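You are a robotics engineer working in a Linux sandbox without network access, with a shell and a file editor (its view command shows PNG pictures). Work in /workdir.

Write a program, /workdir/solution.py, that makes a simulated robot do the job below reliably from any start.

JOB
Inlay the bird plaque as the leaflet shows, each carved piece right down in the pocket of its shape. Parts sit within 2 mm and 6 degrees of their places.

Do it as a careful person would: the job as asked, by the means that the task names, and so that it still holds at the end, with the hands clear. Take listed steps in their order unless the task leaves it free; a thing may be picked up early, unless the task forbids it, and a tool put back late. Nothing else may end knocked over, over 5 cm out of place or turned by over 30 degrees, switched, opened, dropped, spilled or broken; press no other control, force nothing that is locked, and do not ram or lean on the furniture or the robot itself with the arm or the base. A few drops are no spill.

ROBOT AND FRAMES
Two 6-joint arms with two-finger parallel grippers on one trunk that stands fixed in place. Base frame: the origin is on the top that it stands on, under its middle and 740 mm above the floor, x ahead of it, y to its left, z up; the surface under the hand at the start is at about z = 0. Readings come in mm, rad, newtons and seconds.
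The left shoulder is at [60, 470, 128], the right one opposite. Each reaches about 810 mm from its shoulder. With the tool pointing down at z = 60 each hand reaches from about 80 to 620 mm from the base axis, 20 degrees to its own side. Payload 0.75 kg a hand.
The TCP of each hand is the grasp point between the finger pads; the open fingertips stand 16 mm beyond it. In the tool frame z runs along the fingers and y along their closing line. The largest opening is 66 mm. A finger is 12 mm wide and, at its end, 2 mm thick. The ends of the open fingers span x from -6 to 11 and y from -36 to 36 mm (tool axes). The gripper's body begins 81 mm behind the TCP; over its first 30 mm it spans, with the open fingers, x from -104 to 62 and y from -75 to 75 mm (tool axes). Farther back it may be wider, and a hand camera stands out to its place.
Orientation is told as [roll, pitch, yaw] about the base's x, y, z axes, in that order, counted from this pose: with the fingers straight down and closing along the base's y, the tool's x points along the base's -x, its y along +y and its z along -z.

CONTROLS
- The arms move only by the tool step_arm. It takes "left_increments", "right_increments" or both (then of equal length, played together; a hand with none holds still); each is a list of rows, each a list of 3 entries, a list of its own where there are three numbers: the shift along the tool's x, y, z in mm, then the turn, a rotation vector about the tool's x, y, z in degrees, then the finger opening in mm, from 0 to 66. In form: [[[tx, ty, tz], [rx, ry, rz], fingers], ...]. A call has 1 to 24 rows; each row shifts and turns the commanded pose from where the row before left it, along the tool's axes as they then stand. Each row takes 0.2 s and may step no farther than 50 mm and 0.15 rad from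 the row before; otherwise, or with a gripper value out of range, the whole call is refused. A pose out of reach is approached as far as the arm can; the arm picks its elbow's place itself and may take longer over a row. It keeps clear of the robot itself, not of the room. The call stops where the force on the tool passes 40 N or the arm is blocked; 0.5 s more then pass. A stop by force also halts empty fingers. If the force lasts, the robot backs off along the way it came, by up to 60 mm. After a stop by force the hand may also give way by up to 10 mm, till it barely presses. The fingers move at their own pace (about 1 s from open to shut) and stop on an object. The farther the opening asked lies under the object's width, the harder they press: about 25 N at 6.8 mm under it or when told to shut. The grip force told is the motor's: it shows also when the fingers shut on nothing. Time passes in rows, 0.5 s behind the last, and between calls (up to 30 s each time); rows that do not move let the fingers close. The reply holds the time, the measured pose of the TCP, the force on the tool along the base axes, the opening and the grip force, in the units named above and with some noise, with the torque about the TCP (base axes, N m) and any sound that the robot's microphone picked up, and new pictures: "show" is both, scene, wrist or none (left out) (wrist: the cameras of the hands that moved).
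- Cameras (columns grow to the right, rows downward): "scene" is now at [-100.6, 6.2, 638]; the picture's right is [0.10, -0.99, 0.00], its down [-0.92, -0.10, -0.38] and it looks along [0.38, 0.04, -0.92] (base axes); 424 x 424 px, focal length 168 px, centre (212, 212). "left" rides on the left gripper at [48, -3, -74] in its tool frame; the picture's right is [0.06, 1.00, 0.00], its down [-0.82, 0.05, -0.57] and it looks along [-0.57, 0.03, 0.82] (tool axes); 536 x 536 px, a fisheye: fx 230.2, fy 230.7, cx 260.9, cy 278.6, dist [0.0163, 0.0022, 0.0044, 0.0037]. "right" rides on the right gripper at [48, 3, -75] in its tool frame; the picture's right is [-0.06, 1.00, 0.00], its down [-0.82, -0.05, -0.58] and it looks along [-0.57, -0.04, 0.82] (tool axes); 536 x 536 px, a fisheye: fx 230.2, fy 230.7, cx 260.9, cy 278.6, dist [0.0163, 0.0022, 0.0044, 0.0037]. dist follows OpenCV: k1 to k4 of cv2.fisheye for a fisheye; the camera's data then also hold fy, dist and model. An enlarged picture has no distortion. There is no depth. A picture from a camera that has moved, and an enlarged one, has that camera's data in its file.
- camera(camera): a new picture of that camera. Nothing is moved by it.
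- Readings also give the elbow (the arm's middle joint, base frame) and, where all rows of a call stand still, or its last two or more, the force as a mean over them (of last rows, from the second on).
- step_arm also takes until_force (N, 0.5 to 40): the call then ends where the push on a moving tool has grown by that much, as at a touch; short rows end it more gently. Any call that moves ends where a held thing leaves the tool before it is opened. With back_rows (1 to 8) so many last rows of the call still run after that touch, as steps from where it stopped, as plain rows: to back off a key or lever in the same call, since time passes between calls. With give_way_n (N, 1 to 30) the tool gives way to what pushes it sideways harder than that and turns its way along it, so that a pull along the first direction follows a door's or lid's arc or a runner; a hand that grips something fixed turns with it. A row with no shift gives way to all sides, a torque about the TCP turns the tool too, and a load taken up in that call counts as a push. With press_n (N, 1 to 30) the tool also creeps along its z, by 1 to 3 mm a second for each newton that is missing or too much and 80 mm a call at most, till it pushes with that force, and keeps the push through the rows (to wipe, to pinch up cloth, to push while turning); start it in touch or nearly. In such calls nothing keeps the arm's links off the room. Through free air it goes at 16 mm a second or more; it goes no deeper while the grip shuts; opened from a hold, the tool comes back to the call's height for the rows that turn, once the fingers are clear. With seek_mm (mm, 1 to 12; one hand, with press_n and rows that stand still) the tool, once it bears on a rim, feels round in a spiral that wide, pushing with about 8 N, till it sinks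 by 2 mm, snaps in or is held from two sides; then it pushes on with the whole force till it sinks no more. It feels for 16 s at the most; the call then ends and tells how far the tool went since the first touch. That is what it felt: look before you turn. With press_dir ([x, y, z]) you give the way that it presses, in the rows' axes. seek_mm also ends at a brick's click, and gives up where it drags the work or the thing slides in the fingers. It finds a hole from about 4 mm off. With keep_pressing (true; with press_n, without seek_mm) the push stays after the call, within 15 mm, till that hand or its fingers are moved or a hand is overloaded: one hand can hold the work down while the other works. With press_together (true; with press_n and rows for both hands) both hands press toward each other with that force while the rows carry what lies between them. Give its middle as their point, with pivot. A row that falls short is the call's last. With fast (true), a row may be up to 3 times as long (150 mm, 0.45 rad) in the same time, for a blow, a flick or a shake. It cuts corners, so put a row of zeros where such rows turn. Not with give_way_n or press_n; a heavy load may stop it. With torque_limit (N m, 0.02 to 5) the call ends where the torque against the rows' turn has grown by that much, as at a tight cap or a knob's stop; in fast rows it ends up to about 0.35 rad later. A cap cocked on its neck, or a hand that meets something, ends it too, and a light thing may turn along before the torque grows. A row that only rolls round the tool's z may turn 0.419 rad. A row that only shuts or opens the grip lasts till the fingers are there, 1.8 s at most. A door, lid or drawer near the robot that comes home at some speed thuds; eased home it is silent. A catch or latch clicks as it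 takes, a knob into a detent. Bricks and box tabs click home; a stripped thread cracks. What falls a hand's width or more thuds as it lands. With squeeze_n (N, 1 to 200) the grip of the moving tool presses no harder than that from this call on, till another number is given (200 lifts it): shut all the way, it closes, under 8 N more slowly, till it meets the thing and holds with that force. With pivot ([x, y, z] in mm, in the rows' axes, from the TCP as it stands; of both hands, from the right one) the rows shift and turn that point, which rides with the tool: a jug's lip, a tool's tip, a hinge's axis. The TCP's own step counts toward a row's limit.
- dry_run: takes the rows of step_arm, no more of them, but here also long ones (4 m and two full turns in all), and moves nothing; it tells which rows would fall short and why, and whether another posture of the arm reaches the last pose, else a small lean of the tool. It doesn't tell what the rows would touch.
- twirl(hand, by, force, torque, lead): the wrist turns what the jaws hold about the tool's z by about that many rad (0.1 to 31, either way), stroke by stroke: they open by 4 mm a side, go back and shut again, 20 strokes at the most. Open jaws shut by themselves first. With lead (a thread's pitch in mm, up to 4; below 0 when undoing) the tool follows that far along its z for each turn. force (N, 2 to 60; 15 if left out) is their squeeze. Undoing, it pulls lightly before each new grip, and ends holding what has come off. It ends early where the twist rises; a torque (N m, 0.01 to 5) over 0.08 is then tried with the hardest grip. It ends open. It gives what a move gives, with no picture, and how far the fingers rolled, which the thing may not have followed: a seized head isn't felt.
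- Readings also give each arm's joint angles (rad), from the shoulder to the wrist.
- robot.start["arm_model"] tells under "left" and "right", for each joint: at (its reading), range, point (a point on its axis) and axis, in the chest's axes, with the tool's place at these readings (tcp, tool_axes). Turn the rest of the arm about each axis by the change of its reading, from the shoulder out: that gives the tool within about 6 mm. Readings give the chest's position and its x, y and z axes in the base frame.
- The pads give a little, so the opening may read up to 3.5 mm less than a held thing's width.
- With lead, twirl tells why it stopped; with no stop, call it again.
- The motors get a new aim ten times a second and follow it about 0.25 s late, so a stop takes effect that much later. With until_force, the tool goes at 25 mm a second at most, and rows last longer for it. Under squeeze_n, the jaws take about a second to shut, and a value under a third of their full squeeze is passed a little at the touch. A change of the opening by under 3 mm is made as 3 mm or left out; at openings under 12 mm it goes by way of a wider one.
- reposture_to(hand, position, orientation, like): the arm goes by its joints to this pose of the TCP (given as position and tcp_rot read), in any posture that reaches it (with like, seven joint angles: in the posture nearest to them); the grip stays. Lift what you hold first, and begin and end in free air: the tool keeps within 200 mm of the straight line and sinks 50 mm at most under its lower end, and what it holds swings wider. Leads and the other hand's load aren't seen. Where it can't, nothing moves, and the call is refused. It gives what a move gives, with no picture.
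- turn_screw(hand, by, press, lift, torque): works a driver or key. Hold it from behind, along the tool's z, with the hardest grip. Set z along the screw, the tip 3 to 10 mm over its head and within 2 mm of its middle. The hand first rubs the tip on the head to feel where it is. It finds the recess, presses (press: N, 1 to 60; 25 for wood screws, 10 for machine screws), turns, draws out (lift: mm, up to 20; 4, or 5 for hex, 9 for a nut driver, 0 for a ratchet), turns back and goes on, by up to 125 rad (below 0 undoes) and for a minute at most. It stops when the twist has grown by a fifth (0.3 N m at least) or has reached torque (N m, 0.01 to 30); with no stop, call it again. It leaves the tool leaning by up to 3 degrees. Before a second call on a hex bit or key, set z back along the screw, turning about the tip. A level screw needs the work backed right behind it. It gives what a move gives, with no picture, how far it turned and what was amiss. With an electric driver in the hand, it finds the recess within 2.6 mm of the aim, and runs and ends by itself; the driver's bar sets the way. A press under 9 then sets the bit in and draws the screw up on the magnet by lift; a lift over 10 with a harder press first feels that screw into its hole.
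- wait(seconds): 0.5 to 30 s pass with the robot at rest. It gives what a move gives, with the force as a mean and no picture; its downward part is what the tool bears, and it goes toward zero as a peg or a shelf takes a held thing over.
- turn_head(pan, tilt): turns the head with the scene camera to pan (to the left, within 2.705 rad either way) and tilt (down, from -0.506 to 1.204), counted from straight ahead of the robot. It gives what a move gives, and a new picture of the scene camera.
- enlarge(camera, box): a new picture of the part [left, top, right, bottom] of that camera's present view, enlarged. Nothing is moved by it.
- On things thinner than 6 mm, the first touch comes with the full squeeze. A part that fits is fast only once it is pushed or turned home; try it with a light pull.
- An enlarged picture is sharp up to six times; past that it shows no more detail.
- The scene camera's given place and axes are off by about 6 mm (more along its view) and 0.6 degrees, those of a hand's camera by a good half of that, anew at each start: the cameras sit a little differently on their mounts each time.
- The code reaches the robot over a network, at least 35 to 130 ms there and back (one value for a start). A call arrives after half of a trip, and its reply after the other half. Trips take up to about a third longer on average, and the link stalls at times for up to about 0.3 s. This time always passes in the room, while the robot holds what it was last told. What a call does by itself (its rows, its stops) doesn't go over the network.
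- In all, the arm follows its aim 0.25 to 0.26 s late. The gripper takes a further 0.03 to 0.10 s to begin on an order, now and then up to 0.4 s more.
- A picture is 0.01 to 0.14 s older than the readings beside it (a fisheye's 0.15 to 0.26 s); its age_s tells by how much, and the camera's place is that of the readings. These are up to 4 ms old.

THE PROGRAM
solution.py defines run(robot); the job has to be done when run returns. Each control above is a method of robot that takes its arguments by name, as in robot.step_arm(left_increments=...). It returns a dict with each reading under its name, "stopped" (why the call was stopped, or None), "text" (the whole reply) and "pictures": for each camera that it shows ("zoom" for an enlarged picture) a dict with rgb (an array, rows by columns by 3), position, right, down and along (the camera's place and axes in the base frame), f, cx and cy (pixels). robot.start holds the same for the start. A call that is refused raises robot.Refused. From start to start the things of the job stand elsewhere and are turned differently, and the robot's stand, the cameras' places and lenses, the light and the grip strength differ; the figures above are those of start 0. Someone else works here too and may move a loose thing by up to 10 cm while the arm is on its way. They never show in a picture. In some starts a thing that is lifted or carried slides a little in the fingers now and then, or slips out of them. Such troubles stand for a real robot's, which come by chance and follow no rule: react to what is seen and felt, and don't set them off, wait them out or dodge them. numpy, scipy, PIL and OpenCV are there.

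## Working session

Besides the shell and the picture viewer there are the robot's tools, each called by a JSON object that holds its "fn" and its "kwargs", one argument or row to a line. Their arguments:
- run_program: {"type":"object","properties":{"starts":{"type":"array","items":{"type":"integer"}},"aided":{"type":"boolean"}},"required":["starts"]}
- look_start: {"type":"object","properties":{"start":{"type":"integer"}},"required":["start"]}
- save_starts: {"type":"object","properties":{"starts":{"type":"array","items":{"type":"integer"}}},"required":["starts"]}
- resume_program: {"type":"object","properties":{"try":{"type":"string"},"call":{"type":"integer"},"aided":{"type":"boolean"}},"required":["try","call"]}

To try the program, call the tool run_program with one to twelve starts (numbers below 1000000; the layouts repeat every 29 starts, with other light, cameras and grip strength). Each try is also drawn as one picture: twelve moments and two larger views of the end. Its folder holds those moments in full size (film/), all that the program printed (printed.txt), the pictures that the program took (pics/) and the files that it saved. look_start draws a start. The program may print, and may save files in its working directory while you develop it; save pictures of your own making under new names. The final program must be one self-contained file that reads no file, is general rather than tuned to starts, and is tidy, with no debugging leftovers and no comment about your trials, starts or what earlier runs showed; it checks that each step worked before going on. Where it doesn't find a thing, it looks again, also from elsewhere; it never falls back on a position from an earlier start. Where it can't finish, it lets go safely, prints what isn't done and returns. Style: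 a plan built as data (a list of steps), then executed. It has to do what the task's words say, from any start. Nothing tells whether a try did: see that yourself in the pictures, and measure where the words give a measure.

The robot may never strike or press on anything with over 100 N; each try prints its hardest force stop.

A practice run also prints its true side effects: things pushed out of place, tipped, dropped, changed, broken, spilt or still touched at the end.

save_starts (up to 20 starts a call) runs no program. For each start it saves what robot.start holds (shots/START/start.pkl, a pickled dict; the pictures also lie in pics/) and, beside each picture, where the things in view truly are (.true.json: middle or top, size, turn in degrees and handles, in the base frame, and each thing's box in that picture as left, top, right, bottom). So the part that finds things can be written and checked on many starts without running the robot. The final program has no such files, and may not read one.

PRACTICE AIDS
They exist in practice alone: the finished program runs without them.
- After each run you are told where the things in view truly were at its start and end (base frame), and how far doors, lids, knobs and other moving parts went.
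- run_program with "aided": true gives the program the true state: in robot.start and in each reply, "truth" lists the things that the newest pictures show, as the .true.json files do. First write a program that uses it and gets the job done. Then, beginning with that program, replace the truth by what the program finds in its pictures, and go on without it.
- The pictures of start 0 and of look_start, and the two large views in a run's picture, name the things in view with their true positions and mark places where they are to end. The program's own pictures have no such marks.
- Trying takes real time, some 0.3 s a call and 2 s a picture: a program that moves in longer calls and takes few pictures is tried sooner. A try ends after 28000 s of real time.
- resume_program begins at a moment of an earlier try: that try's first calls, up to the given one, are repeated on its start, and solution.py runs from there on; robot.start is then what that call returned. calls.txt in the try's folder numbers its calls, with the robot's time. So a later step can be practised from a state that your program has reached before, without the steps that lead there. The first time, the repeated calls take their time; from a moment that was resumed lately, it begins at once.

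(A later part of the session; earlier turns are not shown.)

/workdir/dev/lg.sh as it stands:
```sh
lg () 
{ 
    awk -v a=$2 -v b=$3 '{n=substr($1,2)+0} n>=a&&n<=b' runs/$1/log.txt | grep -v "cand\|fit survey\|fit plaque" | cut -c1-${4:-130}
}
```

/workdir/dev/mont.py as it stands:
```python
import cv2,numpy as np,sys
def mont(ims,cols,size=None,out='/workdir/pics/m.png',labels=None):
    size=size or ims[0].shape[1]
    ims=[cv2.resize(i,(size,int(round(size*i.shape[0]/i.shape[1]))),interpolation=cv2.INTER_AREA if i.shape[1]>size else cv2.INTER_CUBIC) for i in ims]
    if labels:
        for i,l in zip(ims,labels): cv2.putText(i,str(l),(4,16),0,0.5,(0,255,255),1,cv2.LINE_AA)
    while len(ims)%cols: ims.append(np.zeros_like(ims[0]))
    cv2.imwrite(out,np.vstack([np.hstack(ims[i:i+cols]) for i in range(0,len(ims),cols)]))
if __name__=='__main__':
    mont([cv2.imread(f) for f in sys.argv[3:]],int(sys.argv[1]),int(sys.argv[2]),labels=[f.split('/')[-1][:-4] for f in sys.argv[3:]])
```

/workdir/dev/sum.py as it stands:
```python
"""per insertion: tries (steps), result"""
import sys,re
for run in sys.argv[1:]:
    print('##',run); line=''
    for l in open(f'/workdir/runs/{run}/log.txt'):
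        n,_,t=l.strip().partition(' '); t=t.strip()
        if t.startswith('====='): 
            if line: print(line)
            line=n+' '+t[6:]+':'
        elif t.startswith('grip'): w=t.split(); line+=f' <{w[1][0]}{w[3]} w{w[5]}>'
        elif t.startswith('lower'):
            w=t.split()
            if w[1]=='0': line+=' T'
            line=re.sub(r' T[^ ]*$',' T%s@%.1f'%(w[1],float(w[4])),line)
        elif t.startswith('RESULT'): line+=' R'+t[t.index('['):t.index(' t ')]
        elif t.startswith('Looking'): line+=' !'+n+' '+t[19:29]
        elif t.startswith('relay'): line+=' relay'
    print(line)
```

{"fn": "run_program", "kwargs": {
  "starts": [60,64,58,59,61,62,63,66,67,68]
}}

```text
start 60: the program ran to its end; ended at 670 s after 583 calls; force stops 0; side effects: none; picture: runs/023_start60/film.png
truly, at the start (base frame, mm): walnut plaque middle [351.0, 16.0, 12.0], turned -74.0 degrees; bird body middle [401.0, 350.0, 16.0], turned -102.0 degrees; bird wing middle [411.0, 245.0, 15.0], turned -65.0 degrees; bird tail middle [325.0, 234.0, 16.0], turned -125.0 degrees; branch middle [282.0, 351.0, 15.0], turned -80.0 degrees; long leaf middle [401.0, -187.0, 15.0], turned -90.0 degrees; long leaf middle [400.0, -264.0, 15.0], turned -105.0 degrees; long leaf middle [400.0, -340.0, 15.0], turned -150.0 degrees; short leaf middle [296.0, -188.0, 15.0], turned -120.0 degrees; short leaf middle [296.0, -263.0, 15.0], turned -80.0 degrees; short leaf middle [296.0, -338.0, 15.0], turned -25.0 degrees; berry middle [160.0, 354.0, 9.0], turned 99.0 degrees; berry middle [260.0, 215.0, 15.0], turned -90.0 degrees; leaf tray middle [355.0, -265.0, 8.0], turned -90.0 degrees; bird tray middle [355.0, 305.0, 8.0], turned -90.0 degrees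; leaflet middle [600.0, 20.0, 133.0], turned -90.0 degrees
truly, at the end (base frame, mm): walnut plaque middle [352.0, 14.0, 12.0], turned -73.0 degrees; bird body middle [364.0, 26.0, 28.0], turned -72.0 degrees; bird wing middle [358.0, 16.0, 41.0], turned -73.0 degrees; bird tail middle [314.0, -23.0, 28.0], turned -73.0 degrees; branch middle [303.0, 36.0, 27.0], turned -81.0 degrees; long leaf middle [350.0, 84.0, 27.0], turned -58.0 degrees; long leaf middle [430.0, -28.0, 27.0], turned -108.0 degrees; long leaf middle [332.0, -65.0, 27.0], turned 148.0 degrees; short leaf middle [402.0, 99.0, 27.0], turned -37.0 degrees; short leaf middle [380.0, -50.0, 27.0], turned -153.0 degrees; short leaf middle [261.0, 56.0, 27.0], turned 53.0 degrees; berry middle [274.0, 2.0, 27.0], turned -18.0 degrees; berry middle [432.0, 18.0, 27.0], turned -117.0 degrees; bird tray middle [355.0, 305.0, 8.0], turned -90.0 degrees; leaf tray middle [355.0, -265.0, 8.0], turned -90.0 degrees; duster middle [321.0, -521.0, 19.0], its own corners [[269.0, -541.0, 7.0], [227.0, -470.0, 1.0], [316.0, -547.0, 44.0], [369.0, -599.0, 1.0]], 21% lying open
#583 Done: every piece is inlaid.

start 64: the program ran to its end; ended at 617 s after 558 calls; force stops 0; side effects: none; picture: runs/023_start64/film.png
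truly, at the start (base frame, mm): walnut plaque middle [313.0, 35.0, 12.0], turned -82.0 degrees; bird body middle [401.0, 350.0, 16.0], turned -102.0 degrees; bird wing middle [411.0, 245.0, 15.0], turned -65.0 degrees; bird tail middle [325.0, 234.0, 16.0], turned -125.0 degrees; branch middle [282.0, 351.0, 15.0], turned -80.0 degrees; long leaf middle [401.0, -187.0, 15.0], turned -90.0 degrees; long leaf middle [400.0, -264.0, 15.0], turned -105.0 degrees; long leaf middle [400.0, -340.0, 15.0], turned -150.0 degrees; short leaf middle [296.0, -188.0, 15.0], turned -120.0 degrees; short leaf middle [296.0, -263.0, 15.0], turned -80.0 degrees; short leaf middle [296.0, -338.0, 15.0], turned -25.0 degrees; berry middle [188.0, 335.0, 9.0], turned 67.0 degrees; berry middle [260.0, 215.0, 15.0], turned -90.0 degrees; leaf tray middle [355.0, -265.0, 8.0], turned -90.0 degrees; bird tray middle [355.0, 305.0, 8.0], turned -90.0 degrees; leaflet middle [606.0, 27.0, 133.0], turned -91.0 degrees
truly, at the end (base frame, mm): walnut plaque middle [313.0, 34.0, 12.0], turned -82.0 degrees; bird body middle [326.0, 44.0, 28.0], turned -82.0 degrees; bird wing middle [319.0, 35.0, 41.0], turned -82.0 degrees; bird tail middle [269.0, 4.0, 28.0], turned -82.0 degrees; branch middle [269.0, 63.0, 27.0], turned -90.0 degrees; long leaf middle [322.0, 103.0, 27.0], turned -67.0 degrees; long leaf middle [383.0, -20.0, 27.0], turned -117.0 degrees; long leaf middle [281.0, -41.0, 27.0], turned 138.0 degrees; short leaf middle [376.0, 109.0, 27.0], turned -48.0 degrees; short leaf middle [330.0, -33.0, 27.0], turned -162.0 degrees; short leaf middle [230.0, 90.0, 27.0], turned 43.0 degrees; berry middle [234.0, 35.0, 27.0], turned -46.0 degrees; berry middle [393.0, 25.0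, 27.0], turned -96.0 degrees; bird tray middle [355.0, 305.0, 8.0], turned -90.0 degrees; leaf tray middle [355.0, -265.0, 8.0], turned -90.0 degrees; duster middle [321.0, -521.0, 19.0], its own corners [[269.0, -541.0, 7.0], [227.0, -470.0, 1.0], [316.0, -547.0, 44.0], [369.0, -599.0, 1.0]], 21% lying open
#275 Looking again: the long leaf is not where it was.
#558 Done: every piece is inlaid.

start 58: the program ran to its end; ended at 574 s after 534 calls; force stops 0; side effects: none; picture: runs/023_start58/film.png
truly, at the start (base frame, mm): walnut plaque middle [318.0, 22.0, 12.0], turned -77.0 degrees; bird body middle [401.0, 350.0, 16.0], turned -102.0 degrees; bird wing middle [411.0, 245.0, 15.0], turned -65.0 degrees; bird tail middle [325.0, 234.0, 16.0], turned -125.0 degrees; branch middle [282.0, 351.0, 15.0], turned -80.0 degrees; long leaf middle [396.0, -176.0, 15.0], turned -91.0 degrees; long leaf middle [395.0, -252.0, 15.0], turned -106.0 degrees; long leaf middle [393.0, -328.0, 15.0], turned -151.0 degrees; short leaf middle [291.0, -174.0, 15.0], turned -121.0 degrees; short leaf middle [291.0, -250.0, 15.0], turned -81.0 degrees; short leaf middle [289.0, -325.0, 15.0], turned -26.0 degrees; berry middle [119.0, 283.0, 9.0], turned -159.0 degrees; berry middle [260.0, 215.0, 15.0], turned -90.0 degrees; leaf tray middle [349.0, -252.0, 8.0], turned -91.0 degrees; bird tray middle [355.0, 305.0, 8.0], turned -90.0 degrees; leaflet middle [612.0, 25.0, 133.0], turned -90.0 degrees
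truly, at the end (base frame, mm): walnut plaque middle [318.0, 21.0, 12.0], turned -77.0 degrees; bird body middle [331.0, 33.0, 28.0], turned -77.0 degrees; bird wing middle [324.0, 23.0, 41.0], turned -77.0 degrees; bird tail middle [278.0, -12.0, 28.0], turned -77.0 degrees; branch middle [271.0, 47.0, 27.0], turned -85.0 degrees; long leaf middle [321.0, 91.0, 27.0], turned -62.0 degrees; long leaf middle [393.0, -26.0, 27.0], turned -112.0 degrees; long leaf middle [292.0, -57.0, 27.0], turned 143.0 degrees; short leaf middle [375.0, 102.0, 27.0], turned -43.0 degrees; short leaf middle [341.0, -44.0, 27.0], turned -157.0 degrees; short leaf middle [232.0, 70.0, 27.0], turned 48.0 degrees; berry middle [239.0, 16.0, 27.0], turned -55.0 degrees; berry middle [399.0, 19.0, 27.0], turned -107.0 degrees; bird tray middle [355.0, 305.0, 8.0], turned -90.0 degrees; leaf tray middle [349.0, -252.0, 8.0], turned -91.0 degrees; duster middle [321.0, -521.0, 19.0], its own corners [[269.0, -541.0, 7.0], [227.0, -470.0, 1.0], [316.0, -547.0, 44.0], [369.0, -599.0, 1.0]], 21% lying open
#534 Done: every piece is inlaid.

start 59: the program ran to its end; ended at 556 s after 517 calls; force stops 0; side effects: none; picture: runs/023_start59/film.png
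truly, at the start (base frame, mm): walnut plaque middle [359.0, 4.0, 12.0], turned -80.0 degrees; bird body middle [401.0, 350.0, 16.0], turned -102.0 degrees; bird wing middle [411.0, 245.0, 15.0], turned -65.0 degrees; bird tail middle [325.0, 234.0, 16.0], turned -125.0 degrees; branch middle [282.0, 351.0, 15.0], turned -80.0 degrees; long leaf middle [401.0, -187.0, 15.0], turned -90.0 degrees; long leaf middle [400.0, -264.0, 15.0], turned -105.0 degrees; long leaf middle [400.0, -340.0, 15.0], turned -150.0 degrees; short leaf middle [296.0, -188.0, 15.0], turned -120.0 degrees; short leaf middle [296.0, -263.0, 15.0], turned -80.0 degrees; short leaf middle [296.0, -338.0, 15.0], turned -25.0 degrees; berry middle [84.0, 250.0, 9.0], turned -85.0 degrees; berry middle [260.0, 215.0, 15.0], turned -90.0 degrees; leaf tray middle [355.0, -265.0, 8.0], turned -90.0 degrees; bird tray middle [355.0, 305.0, 8.0], turned -90.0 degrees; leaflet middle [600.0, 20.0, 133.0], turned -90.0 degrees
truly, at the end (base frame, mm): walnut plaque middle [359.0, 5.0, 12.0], turned -80.0 degrees; bird body middle [372.0, 15.0, 28.0], turned -80.0 degrees; bird wing middle [364.0, 5.0, 41.0], turned -80.0 degrees; bird tail middle [316.0, -27.0, 28.0], turned -80.0 degrees; branch middle [313.0, 33.0, 27.0], turned -88.0 degrees; long leaf middle [365.0, 74.0, 27.0], turned -65.0 degrees; long leaf middle [328.0, -72.0, 27.0], turned 140.0 degrees; long leaf middle [431.0, -47.0, 27.0], turned -115.0 degrees; short leaf middle [420.0, 83.0, 27.0], turned -45.0 degrees; short leaf middle [378.0, -62.0, 27.0], turned -160.0 degrees; short leaf middle [274.0, 58.0, 27.0], turned 45.0 degrees; berry middle [280.0, 3.0, 27.0], turned 26.0 degrees; bird tray middle [355.0, 305.0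, 8.0], turned -90.0 degrees; leaf tray middle [355.0, -265.0, 8.0], turned -90.0 degrees; duster middle [321.0, -521.0, 19.0], its own corners [[269.0, -541.0, 7.0], [227.0, -470.0, 1.0], [316.0, -547.0, 44.0], [369.0, -599.0, 1.0]], 21% lying open; leaflet middle [600.0, 20.0, 133.0], turned -90.0 degrees
#517 Done: every piece is inlaid.

start 61: the program ran to its end; ended at 692 s after 633 calls; force stops 0; side effects: none; picture: runs/023_start61/film.png
truly, at the start (base frame, mm): walnut plaque middle [350.0, 6.0, 12.0], turned 86.0 degrees; bird body middle [401.0, 350.0, 16.0], turned -102.0 degrees; bird wing middle [411.0, 245.0, 15.0], turned -65.0 degrees; bird tail middle [325.0, 234.0, 16.0], turned -125.0 degrees; branch middle [282.0, 351.0, 15.0], turned -80.0 degrees; long leaf middle [401.0, -187.0, 15.0], turned -90.0 degrees; long leaf middle [400.0, -264.0, 15.0], turned -105.0 degrees; long leaf middle [400.0, -340.0, 15.0], turned -150.0 degrees; short leaf middle [296.0, -188.0, 15.0], turned -120.0 degrees; short leaf middle [296.0, -263.0, 15.0], turned -80.0 degrees; short leaf middle [296.0, -338.0, 15.0], turned -25.0 degrees; berry middle [127.0, 275.0, 9.0], turned -151.0 degrees; berry middle [260.0, 215.0, 15.0], turned -90.0 degrees; bird tray middle [355.0, 305.0, 8.0], turned -90.0 degrees; leaf tray middle [355.0, -265.0, 8.0], turned -90.0 degrees; leaflet middle [609.0, 37.0, 133.0], turned -90.0 degrees
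truly, at the end (base frame, mm): walnut plaque middle [349.0, 7.0, 12.0], turned 86.0 degrees; bird body middle [334.0, 0.0, 28.0], turned 86.0 degrees; bird wing middle [342.0, 8.0, 41.0], turned 86.0 degrees; bird tail middle [397.0, 27.0, 28.0], turned 87.0 degrees; branch middle [387.0, -31.0, 27.0], turned 78.0 degrees; long leaf middle [292.0, 73.0, 27.0], turned 51.0 degrees; long leaf middle [396.0, 73.0, 27.0], turned -54.0 degrees; long leaf middle [326.0, -59.0, 27.0], turned 101.0 degrees; short leaf middle [272.0, -54.0, 27.0], turned 121.0 degrees; short leaf middle [346.0, 76.0, 27.0], turned 6.0 degrees; short leaf middle [418.0, -66.0, 27.0], turned -149.0 degrees; berry middle [426.0, -10.0, 27.0], turned 69.0 degrees; berry middle [273.0, 32.0, 27.0], turned -108.0 degrees; bird tray middle [355.0, 305.0, 8.0], turned -90.0 degrees; leaf tray middle [355.0, -265.0, 8.0], turned -90.0 degrees; duster middle [321.0, -521.0, 19.0], its own corners [[269.0, -541.0, 7.0], [227.0, -470.0, 1.0], [316.0, -547.0, 44.0], [369.0, -599.0, 1.0]], 21% lying open
#633 Done: every piece is inlaid.

start 62: the program ran to its end; ended at 1023 s after 1023 calls; force stops 0; side effects: none; picture: runs/023_start62/film.png
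truly, at the start (base frame, mm): walnut plaque middle [361.0, -4.0, 12.0], turned -94.0 degrees; bird body middle [401.0, 350.0, 16.0], turned -102.0 degrees; bird wing middle [411.0, 246.0, 15.0], turned -65.0 degrees; bird tail middle [325.0, 234.0, 16.0], turned -125.0 degrees; branch middle [281.0, 351.0, 15.0], turned -80.0 degrees; long leaf middle [396.0, -194.0, 15.0], turned -92.0 degrees; long leaf middle [393.0, -270.0, 15.0], turned -107.0 degrees; long leaf middle [390.0, -346.0, 15.0], turned -152.0 degrees; short leaf middle [291.0, -191.0, 15.0], turned -122.0 degrees; short leaf middle [289.0, -266.0, 15.0], turned -82.0 degrees; short leaf middle [286.0, -341.0, 15.0], turned -27.0 degrees; berry middle [138.0, 303.0, 9.0], turned -37.0 degrees; berry middle [260.0, 215.0, 15.0], turned -90.0 degrees; leaf tray middle [348.0, -270.0, 8.0], turned -92.0 degrees; bird tray middle [355.0, 305.0, 8.0], turned -90.0 degrees; leaflet middle [615.0, 48.0, 133.0], turned -89.0 degrees
truly, at the end (base frame, mm): walnut plaque middle [357.0, 0.0, 12.0], turned -95.0 degrees; bird body middle [373.0, 6.0, 28.0], turned -95.0 degrees; bird wing middle [363.0, -2.0, 41.0], turned -95.0 degrees; bird tail middle [308.0, -20.0, 28.0], turned -95.0 degrees; branch middle [321.0, 38.0, 27.0], turned -103.0 degrees; long leaf middle [381.0, 65.0, 27.0], turned -81.0 degrees; long leaf middle [308.0, -66.0, 27.0], turned 125.0 degrees; long leaf middle [413.0, -69.0, 27.0], turned -131.0 degrees; short leaf middle [436.0, 59.0, 27.0], turned -61.0 degrees; short leaf middle [358.0, -70.0, 27.0], turned -175.0 degrees; short leaf middle [289.0, 73.0, 27.0], turned 30.0 degrees; berry middle [280.0, 19.0, 27.0], turned 67.0 degrees; bird tray middle [355.0, 305.0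, 8.0], turned -90.0 degrees; leaf tray middle [348.0, -270.0, 8.0], turned -92.0 degrees; duster middle [321.0, -521.0, 19.0], its own corners [[269.0, -541.0, 7.0], [227.0, -470.0, 1.0], [317.0, -547.0, 44.0], [369.0, -599.0, 1.0]], 21% lying open; leaflet middle [615.0, 48.0, 133.0], turned -89.0 degrees
#710 Looking again: the berry does not go into its pocket.
#1023 Done: every piece is inlaid.

start 63: the program ran to its end; ended at 670 s after 602 calls; force stops 0; side effects: none; picture: runs/023_start63/film.png
truly, at the start (base frame, mm): walnut plaque middle [363.0, 8.0, 12.0], turned -83.0 degrees; bird body middle [401.0, 350.0, 16.0], turned -102.0 degrees; bird wing middle [411.0, 245.0, 15.0], turned -65.0 degrees; bird tail middle [325.0, 234.0, 16.0], turned -125.0 degrees; branch middle [282.0, 351.0, 15.0], turned -80.0 degrees; long leaf middle [401.0, -187.0, 15.0], turned -90.0 degrees; long leaf middle [400.0, -264.0, 15.0], turned -105.0 degrees; long leaf middle [400.0, -340.0, 15.0], turned -150.0 degrees; short leaf middle [296.0, -188.0, 15.0], turned -120.0 degrees; short leaf middle [296.0, -263.0, 15.0], turned -80.0 degrees; short leaf middle [296.0, -338.0, 15.0], turned -25.0 degrees; berry middle [251.0, 257.0, 15.0], turned -61.0 degrees; berry middle [260.0, 215.0, 15.0], turned -90.0 degrees; leaf tray middle [355.0, -265.0, 8.0], turned -90.0 degrees; bird tray middle [355.0, 305.0, 8.0], turned -90.0 degrees; leaflet middle [616.0, 43.0, 133.0], turned -89.0 degrees
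truly, at the end (base frame, mm): walnut plaque middle [363.0, 9.0, 12.0], turned -83.0 degrees; bird body middle [376.0, 18.0, 28.0], turned -83.0 degrees; bird wing middle [369.0, 9.0, 41.0], turned -83.0 degrees; bird tail middle [318.0, -21.0, 28.0], turned -83.0 degrees; branch middle [319.0, 38.0, 27.0], turned -91.0 degrees; long leaf middle [373.0, 78.0, 27.0], turned -68.0 degrees; long leaf middle [330.0, -65.0, 27.0], turned 137.0 degrees; long leaf middle [432.0, -46.0, 27.0], turned -118.0 degrees; short leaf middle [427.0, 83.0, 27.0], turned -49.0 degrees; short leaf middle [379.0, -59.0, 27.0], turned -163.0 degrees; short leaf middle [281.0, 66.0, 27.0], turned 42.0 degrees; berry middle [284.0, 11.0, 27.0], turned -82.0 degrees; bird tray middle [355.0, 305.0, 8.0], turned -90.0 degrees; leaf tray middle [355.0, -265.0, 8.0], turned -90.0 degrees; duster middle [321.0, -521.0, 19.0], its own corners [[269.0, -541.0, 7.0], [227.0, -470.0, 1.0], [316.0, -547.0, 44.0], [369.0, -599.0, 1.0]], 21% lying open; leaflet middle [616.0, 43.0, 133.0], turned -89.0 degrees
#49 STOP left stopped in row 4 (left hand): the held thing left the tool; the commanded pose is now the measured one [ 0.  1. -3.]
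#49 Looking again: the hand was stopped with the body.
#551 Looking again: the berry is not where it was.
#602 Done: every piece is inlaid.

start 66: the program ran to its end; ended at 677 s after 625 calls; force stops 0; side effects: none; picture: runs/023_start66/film.png
truly, at the start (base frame, mm): walnut plaque middle [347.0, 36.0, 12.0], turned 173.0 degrees; bird body middle [401.0, 350.0, 16.0], turned -102.0 degrees; bird wing middle [411.0, 246.0, 15.0], turned -65.0 degrees; bird tail middle [325.0, 234.0, 16.0], turned -125.0 degrees; branch middle [281.0, 351.0, 15.0], turned -80.0 degrees; long leaf middle [401.0, -187.0, 15.0], turned -90.0 degrees; long leaf middle [400.0, -263.0, 15.0], turned -105.0 degrees; long leaf middle [400.0, -340.0, 15.0], turned -150.0 degrees; short leaf middle [296.0, -188.0, 15.0], turned -120.0 degrees; short leaf middle [296.0, -263.0, 15.0], turned -80.0 degrees; short leaf middle [296.0, -338.0, 15.0], turned -25.0 degrees; berry middle [227.0, 351.0, 15.0], turned 4.0 degrees; berry middle [260.0, 215.0, 15.0], turned -90.0 degrees; bird tray middle [355.0, 305.0, 8.0], turned -90.0 degrees; leaf tray middle [355.0, -265.0, 8.0], turned -90.0 degrees; leaflet middle [617.0, 32.0, 133.0], turned -91.0 degrees
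truly, at the end (base frame, mm): walnut plaque middle [347.0, 36.0, 12.0], turned 173.0 degrees; bird body middle [354.0, 21.0, 28.0], turned 173.0 degrees; bird wing middle [347.0, 30.0, 41.0], turned 173.0 degrees; bird tail middle [329.0, 86.0, 28.0], turned 174.0 degrees; branch middle [387.0, 71.0, 27.0], turned 165.0 degrees; long leaf middle [283.0, 86.0, 27.0], turned 33.0 degrees; long leaf middle [277.0, -19.0, 27.0], turned 138.0 degrees; long leaf middle [413.0, 10.0, 27.0], turned -172.0 degrees; short leaf middle [405.0, -44.0, 27.0], turned -151.0 degrees; short leaf middle [278.0, 36.0, 27.0], turned 93.0 degrees; short leaf middle [423.0, 102.0, 27.0], turned -61.0 degrees; berry middle [369.0, 112.0, 27.0], turned -78.0 degrees; berry middle [319.0, -39.0, 27.0], turned -96.0 degrees; bird tray middle [354.0, 305.0, 8.0], turned -90.0 degrees; leaf tray middle [355.0, -265.0, 8.0], turned -90.0 degrees; duster middle [321.0, -521.0, 19.0], its own corners [[269.0, -541.0, 7.0], [227.0, -470.0, 1.0], [317.0, -547.0, 44.0], [369.0, -599.0, 1.0]], 21% lying open
#40 Looking again: the body is not where it was.
#625 Done: every piece is inlaid.

start 67: the program ran to its end; ended at 828 s after 766 calls; force stops 0; side effects: none; picture: runs/023_start67/film.png
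truly, at the start (base frame, mm): walnut plaque middle [361.0, 44.0, 12.0], turned -91.0 degrees; bird body middle [401.0, 350.0, 16.0], turned -102.0 degrees; bird wing middle [411.0, 246.0, 15.0], turned -65.0 degrees; bird tail middle [325.0, 234.0, 16.0], turned -125.0 degrees; branch middle [281.0, 351.0, 15.0], turned -80.0 degrees; long leaf middle [401.0, -187.0, 15.0], turned -90.0 degrees; long leaf middle [400.0, -263.0, 15.0], turned -105.0 degrees; long leaf middle [400.0, -340.0, 15.0], turned -150.0 degrees; short leaf middle [296.0, -188.0, 15.0], turned -120.0 degrees; short leaf middle [296.0, -263.0, 15.0], turned -80.0 degrees; short leaf middle [296.0, -338.0, 15.0], turned -25.0 degrees; berry middle [197.0, 276.0, 9.0], turned -160.0 degrees; berry middle [260.0, 215.0, 15.0], turned -90.0 degrees; bird tray middle [355.0, 305.0, 8.0], turned -90.0 degrees; leaf tray middle [355.0, -265.0, 8.0], turned -90.0 degrees; leaflet middle [612.0, -8.0, 133.0], turned -90.0 degrees
truly, at the end (base frame, mm): walnut plaque middle [358.0, 46.0, 12.0], turned -90.0 degrees; bird body middle [374.0, 54.0, 28.0], turned -90.0 degrees; bird wing middle [365.0, 47.0, 41.0], turned -91.0 degrees; bird tail middle [311.0, 23.0, 28.0], turned -90.0 degrees; branch middle [318.0, 82.0, 27.0], turned -98.0 degrees; long leaf middle [316.0, -24.0, 27.0], turned 130.0 degrees; long leaf middle [378.0, 114.0, 27.0], turned -75.0 degrees; long leaf middle [420.0, -16.0, 27.0], turned -125.0 degrees; short leaf middle [366.0, -22.0, 27.0], turned -170.0 degrees; short leaf middle [431.0, 112.0, 27.0], turned -55.0 degrees; short leaf middle [284.0, 113.0, 27.0], turned 35.0 degrees; berry middle [281.0, 59.0, 27.0], turned 78.0 degrees; berry middle [437.0, 26.0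, 27.0], turned 111.0 degrees; bird tray middle [355.0, 305.0, 8.0], turned -90.0 degrees; leaf tray middle [355.0, -265.0, 8.0], turned -90.0 degrees; duster middle [321.0, -521.0, 19.0], its own corners [[269.0, -541.0, 7.0], [227.0, -470.0, 1.0], [317.0, -547.0, 44.0], [369.0, -599.0, 1.0]], 21% lying open
#619 Looking again: the berry is not where it was.
#657 STOP lag left [-10.   8. -33.]
#657 Looking again: the hand was stopped with the berry.
#766 Done: every piece is inlaid.

start 68: the program ran to its end; ended at 731 s after 680 calls; force stops 0; side effects: none; picture: runs/023_start68/film.png
truly, at the start (base frame, mm): walnut plaque middle [295.0, 16.0, 12.0], turned 23.0 degrees; bird body middle [401.0, 350.0, 16.0], turned -102.0 degrees; bird wing middle [411.0, 245.0, 15.0], turned -65.0 degrees; bird tail middle [325.0, 234.0, 16.0], turned -125.0 degrees; branch middle [282.0, 351.0, 15.0], turned -80.0 degrees; long leaf middle [401.0, -187.0, 15.0], turned -90.0 degrees; long leaf middle [400.0, -264.0, 15.0], turned -105.0 degrees; long leaf middle [400.0, -340.0, 15.0], turned -150.0 degrees; short leaf middle [296.0, -188.0, 15.0], turned -120.0 degrees; short leaf middle [296.0, -263.0, 15.0], turned -80.0 degrees; short leaf middle [296.0, -338.0, 15.0], turned -25.0 degrees; berry middle [237.0, 352.0, 15.0], turned 146.0 degrees; berry middle [260.0, 215.0, 15.0], turned -90.0 degrees; leaf tray middle [355.0, -265.0, 8.0], turned -90.0 degrees; bird tray middle [355.0, 305.0, 8.0], turned -90.0 degrees; leaflet middle [607.0, 29.0, 133.0], turned -91.0 degrees
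truly, at the end (base frame, mm): walnut plaque middle [295.0, 14.0, 12.0], turned 23.0 degrees; bird body middle [282.0, 25.0, 28.0], turned 23.0 degrees; bird wing middle [294.0, 21.0, 41.0], turned 23.0 degrees; bird tail middle [336.0, -19.0, 28.0], turned 23.0 degrees; branch middle [279.0, -36.0, 27.0], turned 15.0 degrees; long leaf middle [376.0, 2.0, 27.0], turned -117.0 degrees; long leaf middle [226.0, 5.0, 27.0], turned 38.0 degrees; long leaf middle [328.0, 96.0, 27.0], turned -12.0 degrees; short leaf middle [355.0, 48.0, 27.0], turned -57.0 degrees; short leaf middle [206.0, 55.0, 27.0], turned 58.0 degrees; short leaf middle [262.0, -80.0, 27.0], turned 148.0 degrees; berry middle [315.0, -62.0, 27.0], turned -27.0 degrees; berry middle [283.0, 94.0, 27.0], turned -94.0 degrees; bird tray middle [355.0, 305.0, 8.0], turned -90.0 degrees; leaf tray middle [355.0, -265.0, 8.0], turned -90.0 degrees; duster middle [321.0, -521.0, 19.0], its own corners [[269.0, -541.0, 7.0], [227.0, -470.0, 1.0], [316.0, -547.0, 44.0], [369.0, -599.0, 1.0]], 21% lying open
#680 Done: every piece is inlaid.
```

```bash
cd /workdir && ls runs/023_start62 | head -20; python3 dev/sum.py 023_start62 023_start67 023_start63 | cut -c1-420
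```

```text
calls.txt
film
film.png
log.pkl
log.txt
pics
printed.txt
solution.py
## 023_start62
#0 left:
#19 right:
#33 body: <l10 w44> T9@-0.2 R[-0.15 0.09 -0.01 | 0.1 0.1 0.2] 0.97
#76 wing: <l10 w51> T15@-0.2 R[0.21 -0.30 -0.50 | -0.2 -0.1 0.1] 0.94
#128 tail: <l10 w18> T2@0.6 R[-0.27 -0.05 0.26 | -0.1 -0.4 0.0] 0.99
#162 branch: <l0 w15> T8@-0.1 R[-0.37 0.42 0.06 | -0.1 -0.2 -0.1] 0.95
#203 left long leaf: <r20 w21> T9@-0.7 R[-0.30 0.15 -0.23 | 0.2 -0.1 0.0] 0.92
#246 upper long leaf: <r0 w21> T13@0.3 R[0.16 0.45 0.40 | 0.6 -0.4 0.3] 0.94
#294 lower long leaf: <r0 w21> T15@0.7 R[-0.20 0.43 0.11 | 1.0 -0.0 -0.3] 0.96
#345 upper short leaf: <r30 w25> T14@5.6 T10@0.4 R[0.78 0.36 -0.05 | -0.3 0.0 0.2] 0.87
#412 right short leaf: <r0 w25> T9@0.1 R[0.03 0.83 -0.33 | -0.3 0.4 0.2] 0.93
#453 lower short leaf: <r10 w24> <r10 w24> T10@0.2 R[-0.81 0.65 0.41 | 0.5 1.2 -0.7] 0.93
#496 upper berry: <l20 w18> T13@6.5 T23@5.9 T12@6.4 T21@6.5 T10@6.7 T15@6.3 T8@7.1 T16@5.8 !#710 berry does <l20 w18> T10@0.8 R[0.31 -0.16 1.98 | -0.6 0.4 -0.0] 0.82
#772 lower berry: <l20 w18> T11@6.3 T14@6.3 T9@6.5 T8@5.9 T11@5.9 T13@5.0 T23@-2.0 R[-0.77 -0.65 -2.49 | -0.5 -0.3 0.0] 0.56 <l10 w18> R[3.22 -2.33 0.30 | 0.9 -25.1 -0.0] 0.54 <l10 w18> T7@4.7 T9@0.3 R[-0.34 0.19 -0.05 | 0.4 -0.5 0.0] 0.83
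#1009 True:
#1015 body:
#1015 wing:
#1015 tail:
#1015 branch: <l0 w15> R[0.04 0.46 0.21 | 0.2 -0.1 0.1] 0.95
#1021 left long leaf:
#1021 upper long leaf:
#1021 lower long leaf:
#1021 upper short leaf:
#1021 right short leaf:
#1021 lower short leaf:
#1021 upper berry:
#1021 lower berry:
## 023_start67
#0 left:
#19 right:
#33 body: <l10 w44> T12@-0.1 R[0.38 -0.31 0.18 | 0.1 0.1 -0.2] 0.99
#77 wing: <l10 w51> T4@-0.6 R[-0.93 0.71 -0.38 | -0.1 -0.1 -0.5] 0.96
#111 tail: <l0 w18> T5@-0.4 R[-0.21 -0.03 0.03 | -0.0 -0.6 -0.1] 0.95
#146 branch: <l10 w15> T11@0.7 R[-0.47 -0.49 0.73 | -0.4 -0.6 -0.2] 0.93
#185 left long leaf: <r0 w21> relay <l0 w21> T13@0.6 R[0.46 -0.08 -0.21 | 0.8 0.5 0.1] 0.97
#261 upper long leaf: <r10 w21> T14@0.7 R[0.29 0.33 0.79 | -0.6 -0.0 -0.1] 0.96
#308 lower long leaf: <r0 w21> T12@5.1 T10@0.4 R[0.07 0.07 -0.24 | 0.1 -0.1 -0.2] 0.95
#371 upper short leaf: <r0 w25> relay <l0 w24> T9@1.4 R[0.39 -0.51 1.49 | -0.7 -1.3 -0.3] 0.89
#438 right short leaf: <r0 w25> T9@0.1 R[-0.49 0.05 0.05 | -0.3 0.6 0.1] 0.92
#482 lower short leaf: <r20 w24> T13@-0.0 R[-0.33 0.96 -0.87 | 0.6 0.4 -0.1] 0.85
#528 upper berry: <l20 w18> T17@7.4 T21@0.1 R[0.42 0.70 0.83 | -0.1 -0.8 0.0] 0.5 <l20 w18> R[2.92 -2.16 -1.04 | 0.4 -0.5 -0.0] 0.32 <l20 w18> !#619 berry is n <l30 w18> T7@19.6 !#657 hand was s <l20 w18> T16@1.2 R[-0.18 0.00 0.68 | 0.2 0.1 -0.0] 0.85
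#727 lower berry: <l10 w18> T5@0.6 R[-0.70 0.29 0.42 | -0.1 0.6 -0.0] 0.9
#760 True:
#766 body:
#766 wing:
#766 tail:
#766 branch:
#766 left long leaf:
#766 upper long leaf:
#766 lower long leaf:
#766 upper short leaf:
#766 right short leaf:
#766 lower short leaf:
#766 upper berry:
#766 lower berry:
## 023_start63
#0 left:
#19 right:
#33 body: <l10 w44> !#49 hand was s <l10 w44> <r20 w44> T5@0.5 R[-0.24 0.15 0.13 | 0.1 0.0 -0.2] 0.99
#98 wing: <l10 w51> T11@0.3 R[-0.37 -0.56 -0.30 | -0.3 0.1 -0.1] 0.94
#147 tail: <l0 w18> T8@0.6 R[0.58 -0.34 -0.15 | 0.1 -0.5 -0.2] 0.98
#187 branch: <l0 w15> T12@5.9 T13@-0.0 R[0.73 0.43 -0.17 | -0.2 -0.4 0.1] 0.93
#254 left long leaf: <r30 w21> T10@0.5 R[0.40 0.12 -0.45 | 0.2 -0.0 -0.4] 0.89
#299 upper long leaf: <r10 w21> T10@1.6 R[0.45 0.21 0.85 | -1.2 -0.3 -0.2] 0.96
#345 lower long leaf: <r0 w21> T11@0.7 R[-0.89 -0.32 0.23 | -0.6 0.5 -0.0] 0.96
#390 upper short leaf: <r30 w25> T6@0.2 R[0.40 0.27 -0.24 | -0.1 0.2 -0.4] 0.88
#432 right short leaf: <r0 w25> T10@-0.1 R[-0.47 -0.18 -0.24 | -0.6 0.3 -0.0] 0.9
#474 lower short leaf: <r10 w24> T6@0.5 R[-1.07 0.06 0.72 | 0.4 1.3 0.1] 0.93
#510 upper berry: <l20 w18> T5@0.8 R[-0.34 0.30 1.28 | -0.1 -0.0 0.0] 0.97
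#545 lower berry: <l0 w18> !#551 berry is n <l0 w18> T3@0.5 R[-0.88 -0.07 -0.16 | -0.4 0.8 0.0] 0.81
#588 True:
#594 body:
#594 wing:
#594 tail:
#594 branch: <l0 w15> R[0.74 0.74 0.53 | -0.2 -0.2 0.1] 0.94
#600 left long leaf:
#600 upper long leaf:
#600 lower long leaf:
#600 upper short leaf:
#600 right short leaf:
#600 lower short leaf:
#600 upper berry:
#600 lower berry:
```

View /workdir/runs/023_start62/film.png

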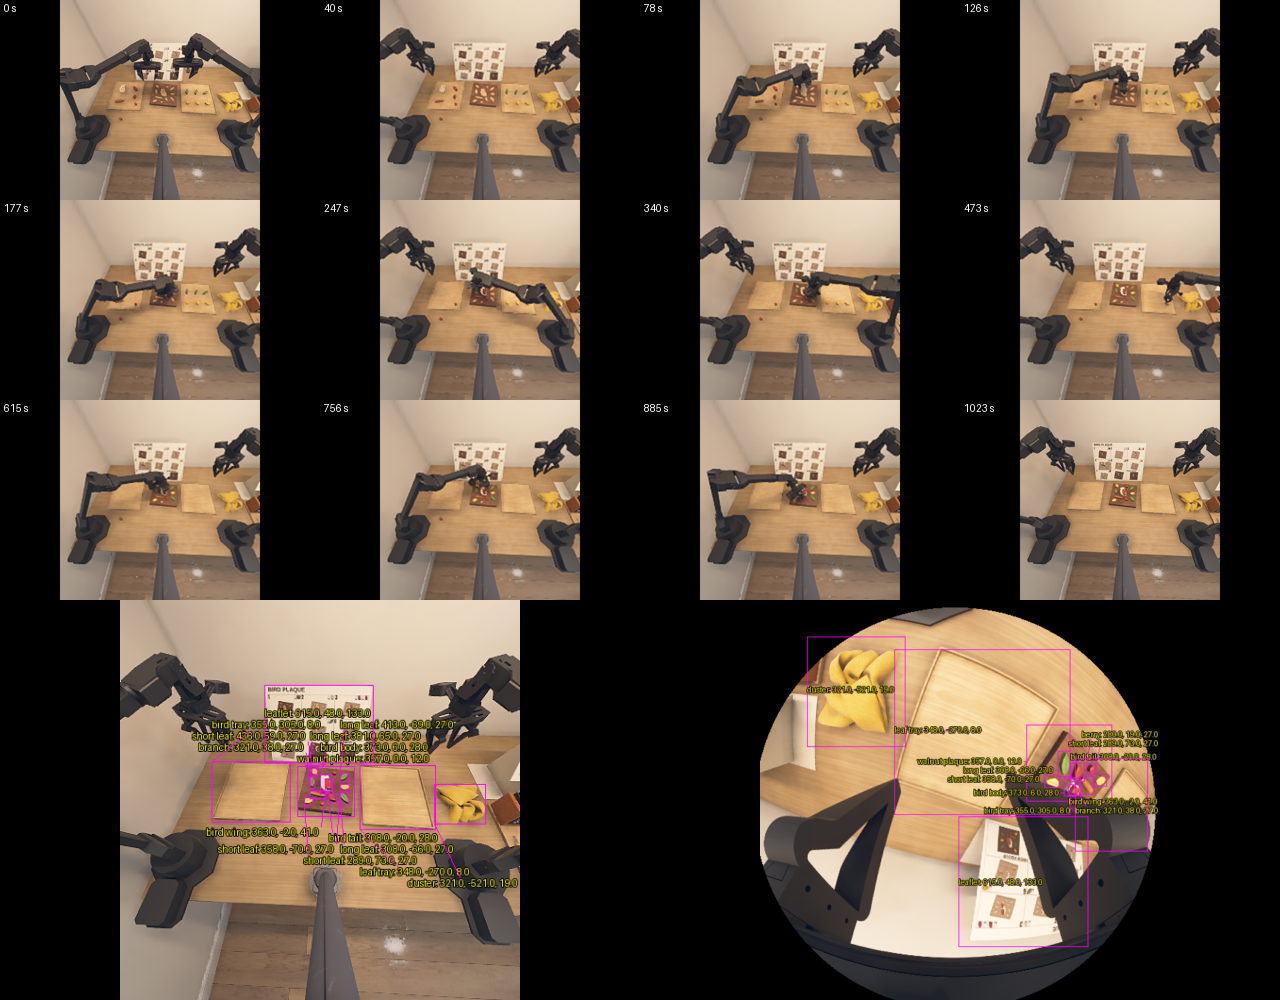

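```bash
cd /workdir && source dev/lg.sh; lg 023_start62 496 560 | grep -v "lower"; echo; lg 023_start62 560 772 | grep  "held\|refit\|RESULT\|search"; echo; lg 023_start67 528 730 | grep -v "lower"
```

```text
#496   fit refit short leaf 496_zoom 0.93 93
#496 ===== upper berry
#496  grip left 2.3 20 width 18 at [261. 202.   6.] berry 0
#500   fit search berry 500_zoom 1.00 32
#500   rests 0 -> 0 [1.0, 1.0, 0]
#500   seen berry [-2.56 1.34 1.77 | 0.4 0.0 0.0]
#503   fit refit berry 503_zoom 0.97 31
#503   over grip [-0.55 -0.18 -0.11 | -0.0 -0.1 -0.1]
#505   at grip [0.46 -0.36 -1.02 | -0.0 -0.1 -0.1]
#508   fit refit berry 508_zoom 0.83 25
#508   held berry 0.83 moved [-0.00 0.21 -0.12 | 1.1 -1.3 -0.0] width 17.0 18.0
#511   fit refit berry 511_zoom 0.87 26
#511   held berry 0.87 moved [0.08 0.21 -0.44 | 0.5 -0.1 -0.0] width 17.0 18.0
#512   plaque seen [-1.15 0.48 -0.10 | 0.2 -0.3 0.2]
#518   fit refit berry 518_zoom 0.83 19
#518   held berry 0.83 moved [0.49 2.58 1.36 | 9.5 -2.5 0.0] width 17.0 18.0
#540   fit refit berry 540_zoom 0.88 22
#540   held berry 0.88 moved [0.09 0.13 -0.43 | 0.6 0.2 -0.0] width 17.0 18.0

#576   fit refit berry 576_zoom 0.87 26
#576   held berry 0.87 moved [1.43 0.80 0.76 | 1.8 -4.2 0.0] width 16.8 18.0
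#597   fit refit berry 597_zoom 0.92 24
#597   held berry 0.92 moved [-0.36 -0.07 0.63 | -0.6 2.1 -0.0] width 17.0 18.0
#630   fit refit berry 630_zoom 0.86 24
#630   held berry 0.86 moved [0.75 -0.12 -0.02 | -0.4 -2.8 0.0] width 17.0 18.0
#648   fit refit berry 648_zoom 0.88 22
#648   held berry 0.88 moved [0.32 -5.26 1.20 | -19.5 -1.0 0.0] width 17.0 18.0
#673   fit refit berry 673_zoom 0.88 21
#673   held berry 0.88 moved [-0.16 0.45 -0.32 | 1.5 0.4 0.0] width 17.0 18.0
#688   fit refit berry 688_zoom 0.89 25
#688   held berry 0.89 moved [-0.70 0.47 -0.05 | 1.4 3.0 -0.0] width 17.0 18.0
#732   fit search berry 732_zoom 1.00 32
#735   fit refit berry 735_zoom 0.91 31
#741   fit refit berry 741_zoom 0.86 25
#741   held berry 0.86 moved [-0.33 -0.09 -0.34 | -0.3 0.1 -0.0] width 17.0 18.0
#744   fit refit berry 744_zoom 0.83 25
#744   held berry 0.83 moved [0.40 0.00 -1.52 | 0.2 -0.3 -0.0] width 17.0 18.0
#751   fit refit berry 751_zoom 0.87 26
#751   held berry 0.87 moved [-0.01 0.03 -0.10 | 0.3 -0.3 0.0] width 17.0 18.0
#772   fit refit berry 772_zoom 0.82 23
#772 RESULT upper berry [0.31 -0.16 1.98 | -0.6 0.4 -0.0] 0.82 t 774.0

#528   fit refit short leaf 528_zoom 0.85 78
#528 ===== upper berry
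#528  grip left 1.1 20 width 18 at [261. 210.   6.] berry 0
#532   fit search berry 532_zoom 0.94 30
#532   rests 0 -> 0 [0.94, 0.95, 0]
#532   seen berry [2.24 -0.09 0.99 | 0.0 -0.3 0.0]
#535   fit refit berry 535_zoom 0.84 27
#535   over grip [-0.67 -0.82 -0.18 | -0.0 -0.4 -0.2]
#537   at grip [0.90 -0.67 0.10 | -0.1 0.3 0.2]
#540   fit refit berry 540_zoom 0.89 25
#540   held berry 0.89 moved [0.68 0.00 -0.25 | -0.1 -2.5 -0.0] width 16.8 18.0
#543   fit refit berry 543_zoom 0.86 24
#543   held berry 0.86 moved [-0.07 0.46 -0.23 | 1.3 0.4 -0.0] width 16.8 18.0
#544   plaque seen [-0.29 -0.85 -0.01 | -0.1 -0.0 -0.0]
#549   fit refit berry 549_zoom 0.82 23
#549   held berry 0.82 moved [-0.69 -0.41 0.19 | -1.3 2.6 -0.0] width 16.8 18.0
#574   fit refit berry 574_zoom 0.89 25
#574   held berry 0.89 moved [-0.02 0.00 0.30 | 0.2 -0.3 -0.0] width 16.8 18.0
#611   fit refit berry 611_zoom 0.50 12
#611 RESULT upper berry [0.42 0.70 0.83 | -0.1 -0.8 0.0] 0.5 t 640.0
#611  grip left 1.4 20 width 18 at [441.  15.  18.] berry 0
#617   fit refit berry 617_zoom 0.32 14
#617 RESULT upper berry [2.92 -2.16 -1.04 | 0.4 -0.5 -0.0] 0.32 t 649.0
#617  grip left 1.4 20 width 18 at [441.  15.  18.] berry 0
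#619   fit search berry 619_zoom 0.50 22
#619   rests 0 -> 0 [0.5, 0.5, 0.56]
#619 Looking again: the berry is not where it was.
#624 survey (array([363.,  37.]), -91) [array([352., 299.]), array([ 350., -272.])] [('berry', 0, [198.0, 271.0, 0.0], 0.68)] Coun
#624 survey (array([363.,  37.]), -91) [array([352., 299.]), array([ 350., -272.])] [('berry', 0, [198.0, 271.0, 0.0], 0.68), ('be
#624  grip left 3.1 30 width 18 at [198. 271.   0.] berry 0
#626   fit search berry 626_zoom 1.00 32
#626   rests 0 -> 0 [1.0, 1.0, 0]
#626   seen berry [1.97 -2.63 1.35 | -0.0 0.1 -0.0]
#630   fit refit berry 630_zoom 0.84 27
#630   over grip [0.32 0.41 1.21 | 0.0 0.1 0.1]
#632   at grip [1.15 0.07 -0.10 | -0.5 0.2 0.0]
#635   fit refit berry 635_zoom 0.93 27
#635   held berry 0.93 moved [-1.27 0.32 -0.14 | 0.7 3.6 -0.0] width 16.9 18.0
#638   fit refit berry 638_zoom 0.83 24
#638   held berry 0.83 moved [1.26 -0.15 -0.55 | -0.4 -4.5 0.0] width 16.9 18.0
#639   plaque seen [-0.49 -0.07 0.36 | -0.1 -0.1 0.1]
#646   fit refit berry 646_zoom 0.69 20
#646   held berry 0.69 moved [-0.03 -0.34 3.11 | -0.6 1.7 -0.0] width 16.9 18.0
#657 STOP lag left [-10.   8. -33.]
#657 Looking again: the hand was stopped with the berry.
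#668   set down [0.53 0.91 2.49 | -0.2 0.6 0.2]
#677 survey (array([363.,  37.]), -91) [array([352., 299.]), array([ 350., -272.])] [('berry', 0, [194.0, 272.0, 0.0], 0.68), ('be
#677 survey (array([363.,  37.]), -91) [array([352., 299.]), array([ 350., -272.])] [('berry', 0, [194.0, 272.0, 0.0], 0.68), ('be
#677  grip left 1.3 20 width 18 at [437.  15.  24.] berry 0
#679   fit search berry 679_zoom 0.71 47
#679   rests 0 -> 0 [0.71, 0.64, 0.55]
#679   seen berry [-0.35 -3.63 -5.06 | -0.6 1.1 0.0]
#684   fit refit berry 684_zoom 0.71 47
#684   over grip [-0.27 1.69 1.17 | -0.1 -0.1 -0.2]
#686   at grip [0.63 0.36 0.62 | 0.1 -0.1 0.1]
#689   fit refit berry 689_zoom 0.63 34
#689   held berry 0.63 moved [-1.97 -0.57 -1.39 | -0.6 2.4 -0.0] width 16.9 18.0
#691   fit refit berry 691_zoom 0.78 42
#691   held berry 0.78 moved [1.33 0.36 0.89 | 0.7 -1.4 -0.0] width 16.9 18.0
#692   plaque seen [3.45 2.08 0.32 | 0.1 0.3 0.8]
#698   fit refit berry 698_zoom 0.79 42
#698   held berry 0.79 moved [0.05 -0.04 0.08 | -0.3 0.2 -0.0] width 16.9 18.0
#727   fit refit berry 727_zoom 0.85 39
#727 RESULT upper berry [-0.18 0.00 0.68 | 0.2 0.1 -0.0] 0.85 t 779.3
#727  grip left -0.0 10 width 18 at [194. 272.   0.] berry 0
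#729   fit search berry 729_zoom 0.94 46
#729   rests 0 -> 0 [0.94, 0.87, 0]
#729   seen berry [-1.90 2.60 1.12 | 0.5 -0.3 -0.0]
```

```bash
cd /workdir && python3 dev/show.py 4 330 023_start62 511 518 518p 648 023_start67 574 611 611p 617p 619 646 679 698
```

```text
(no output)
```

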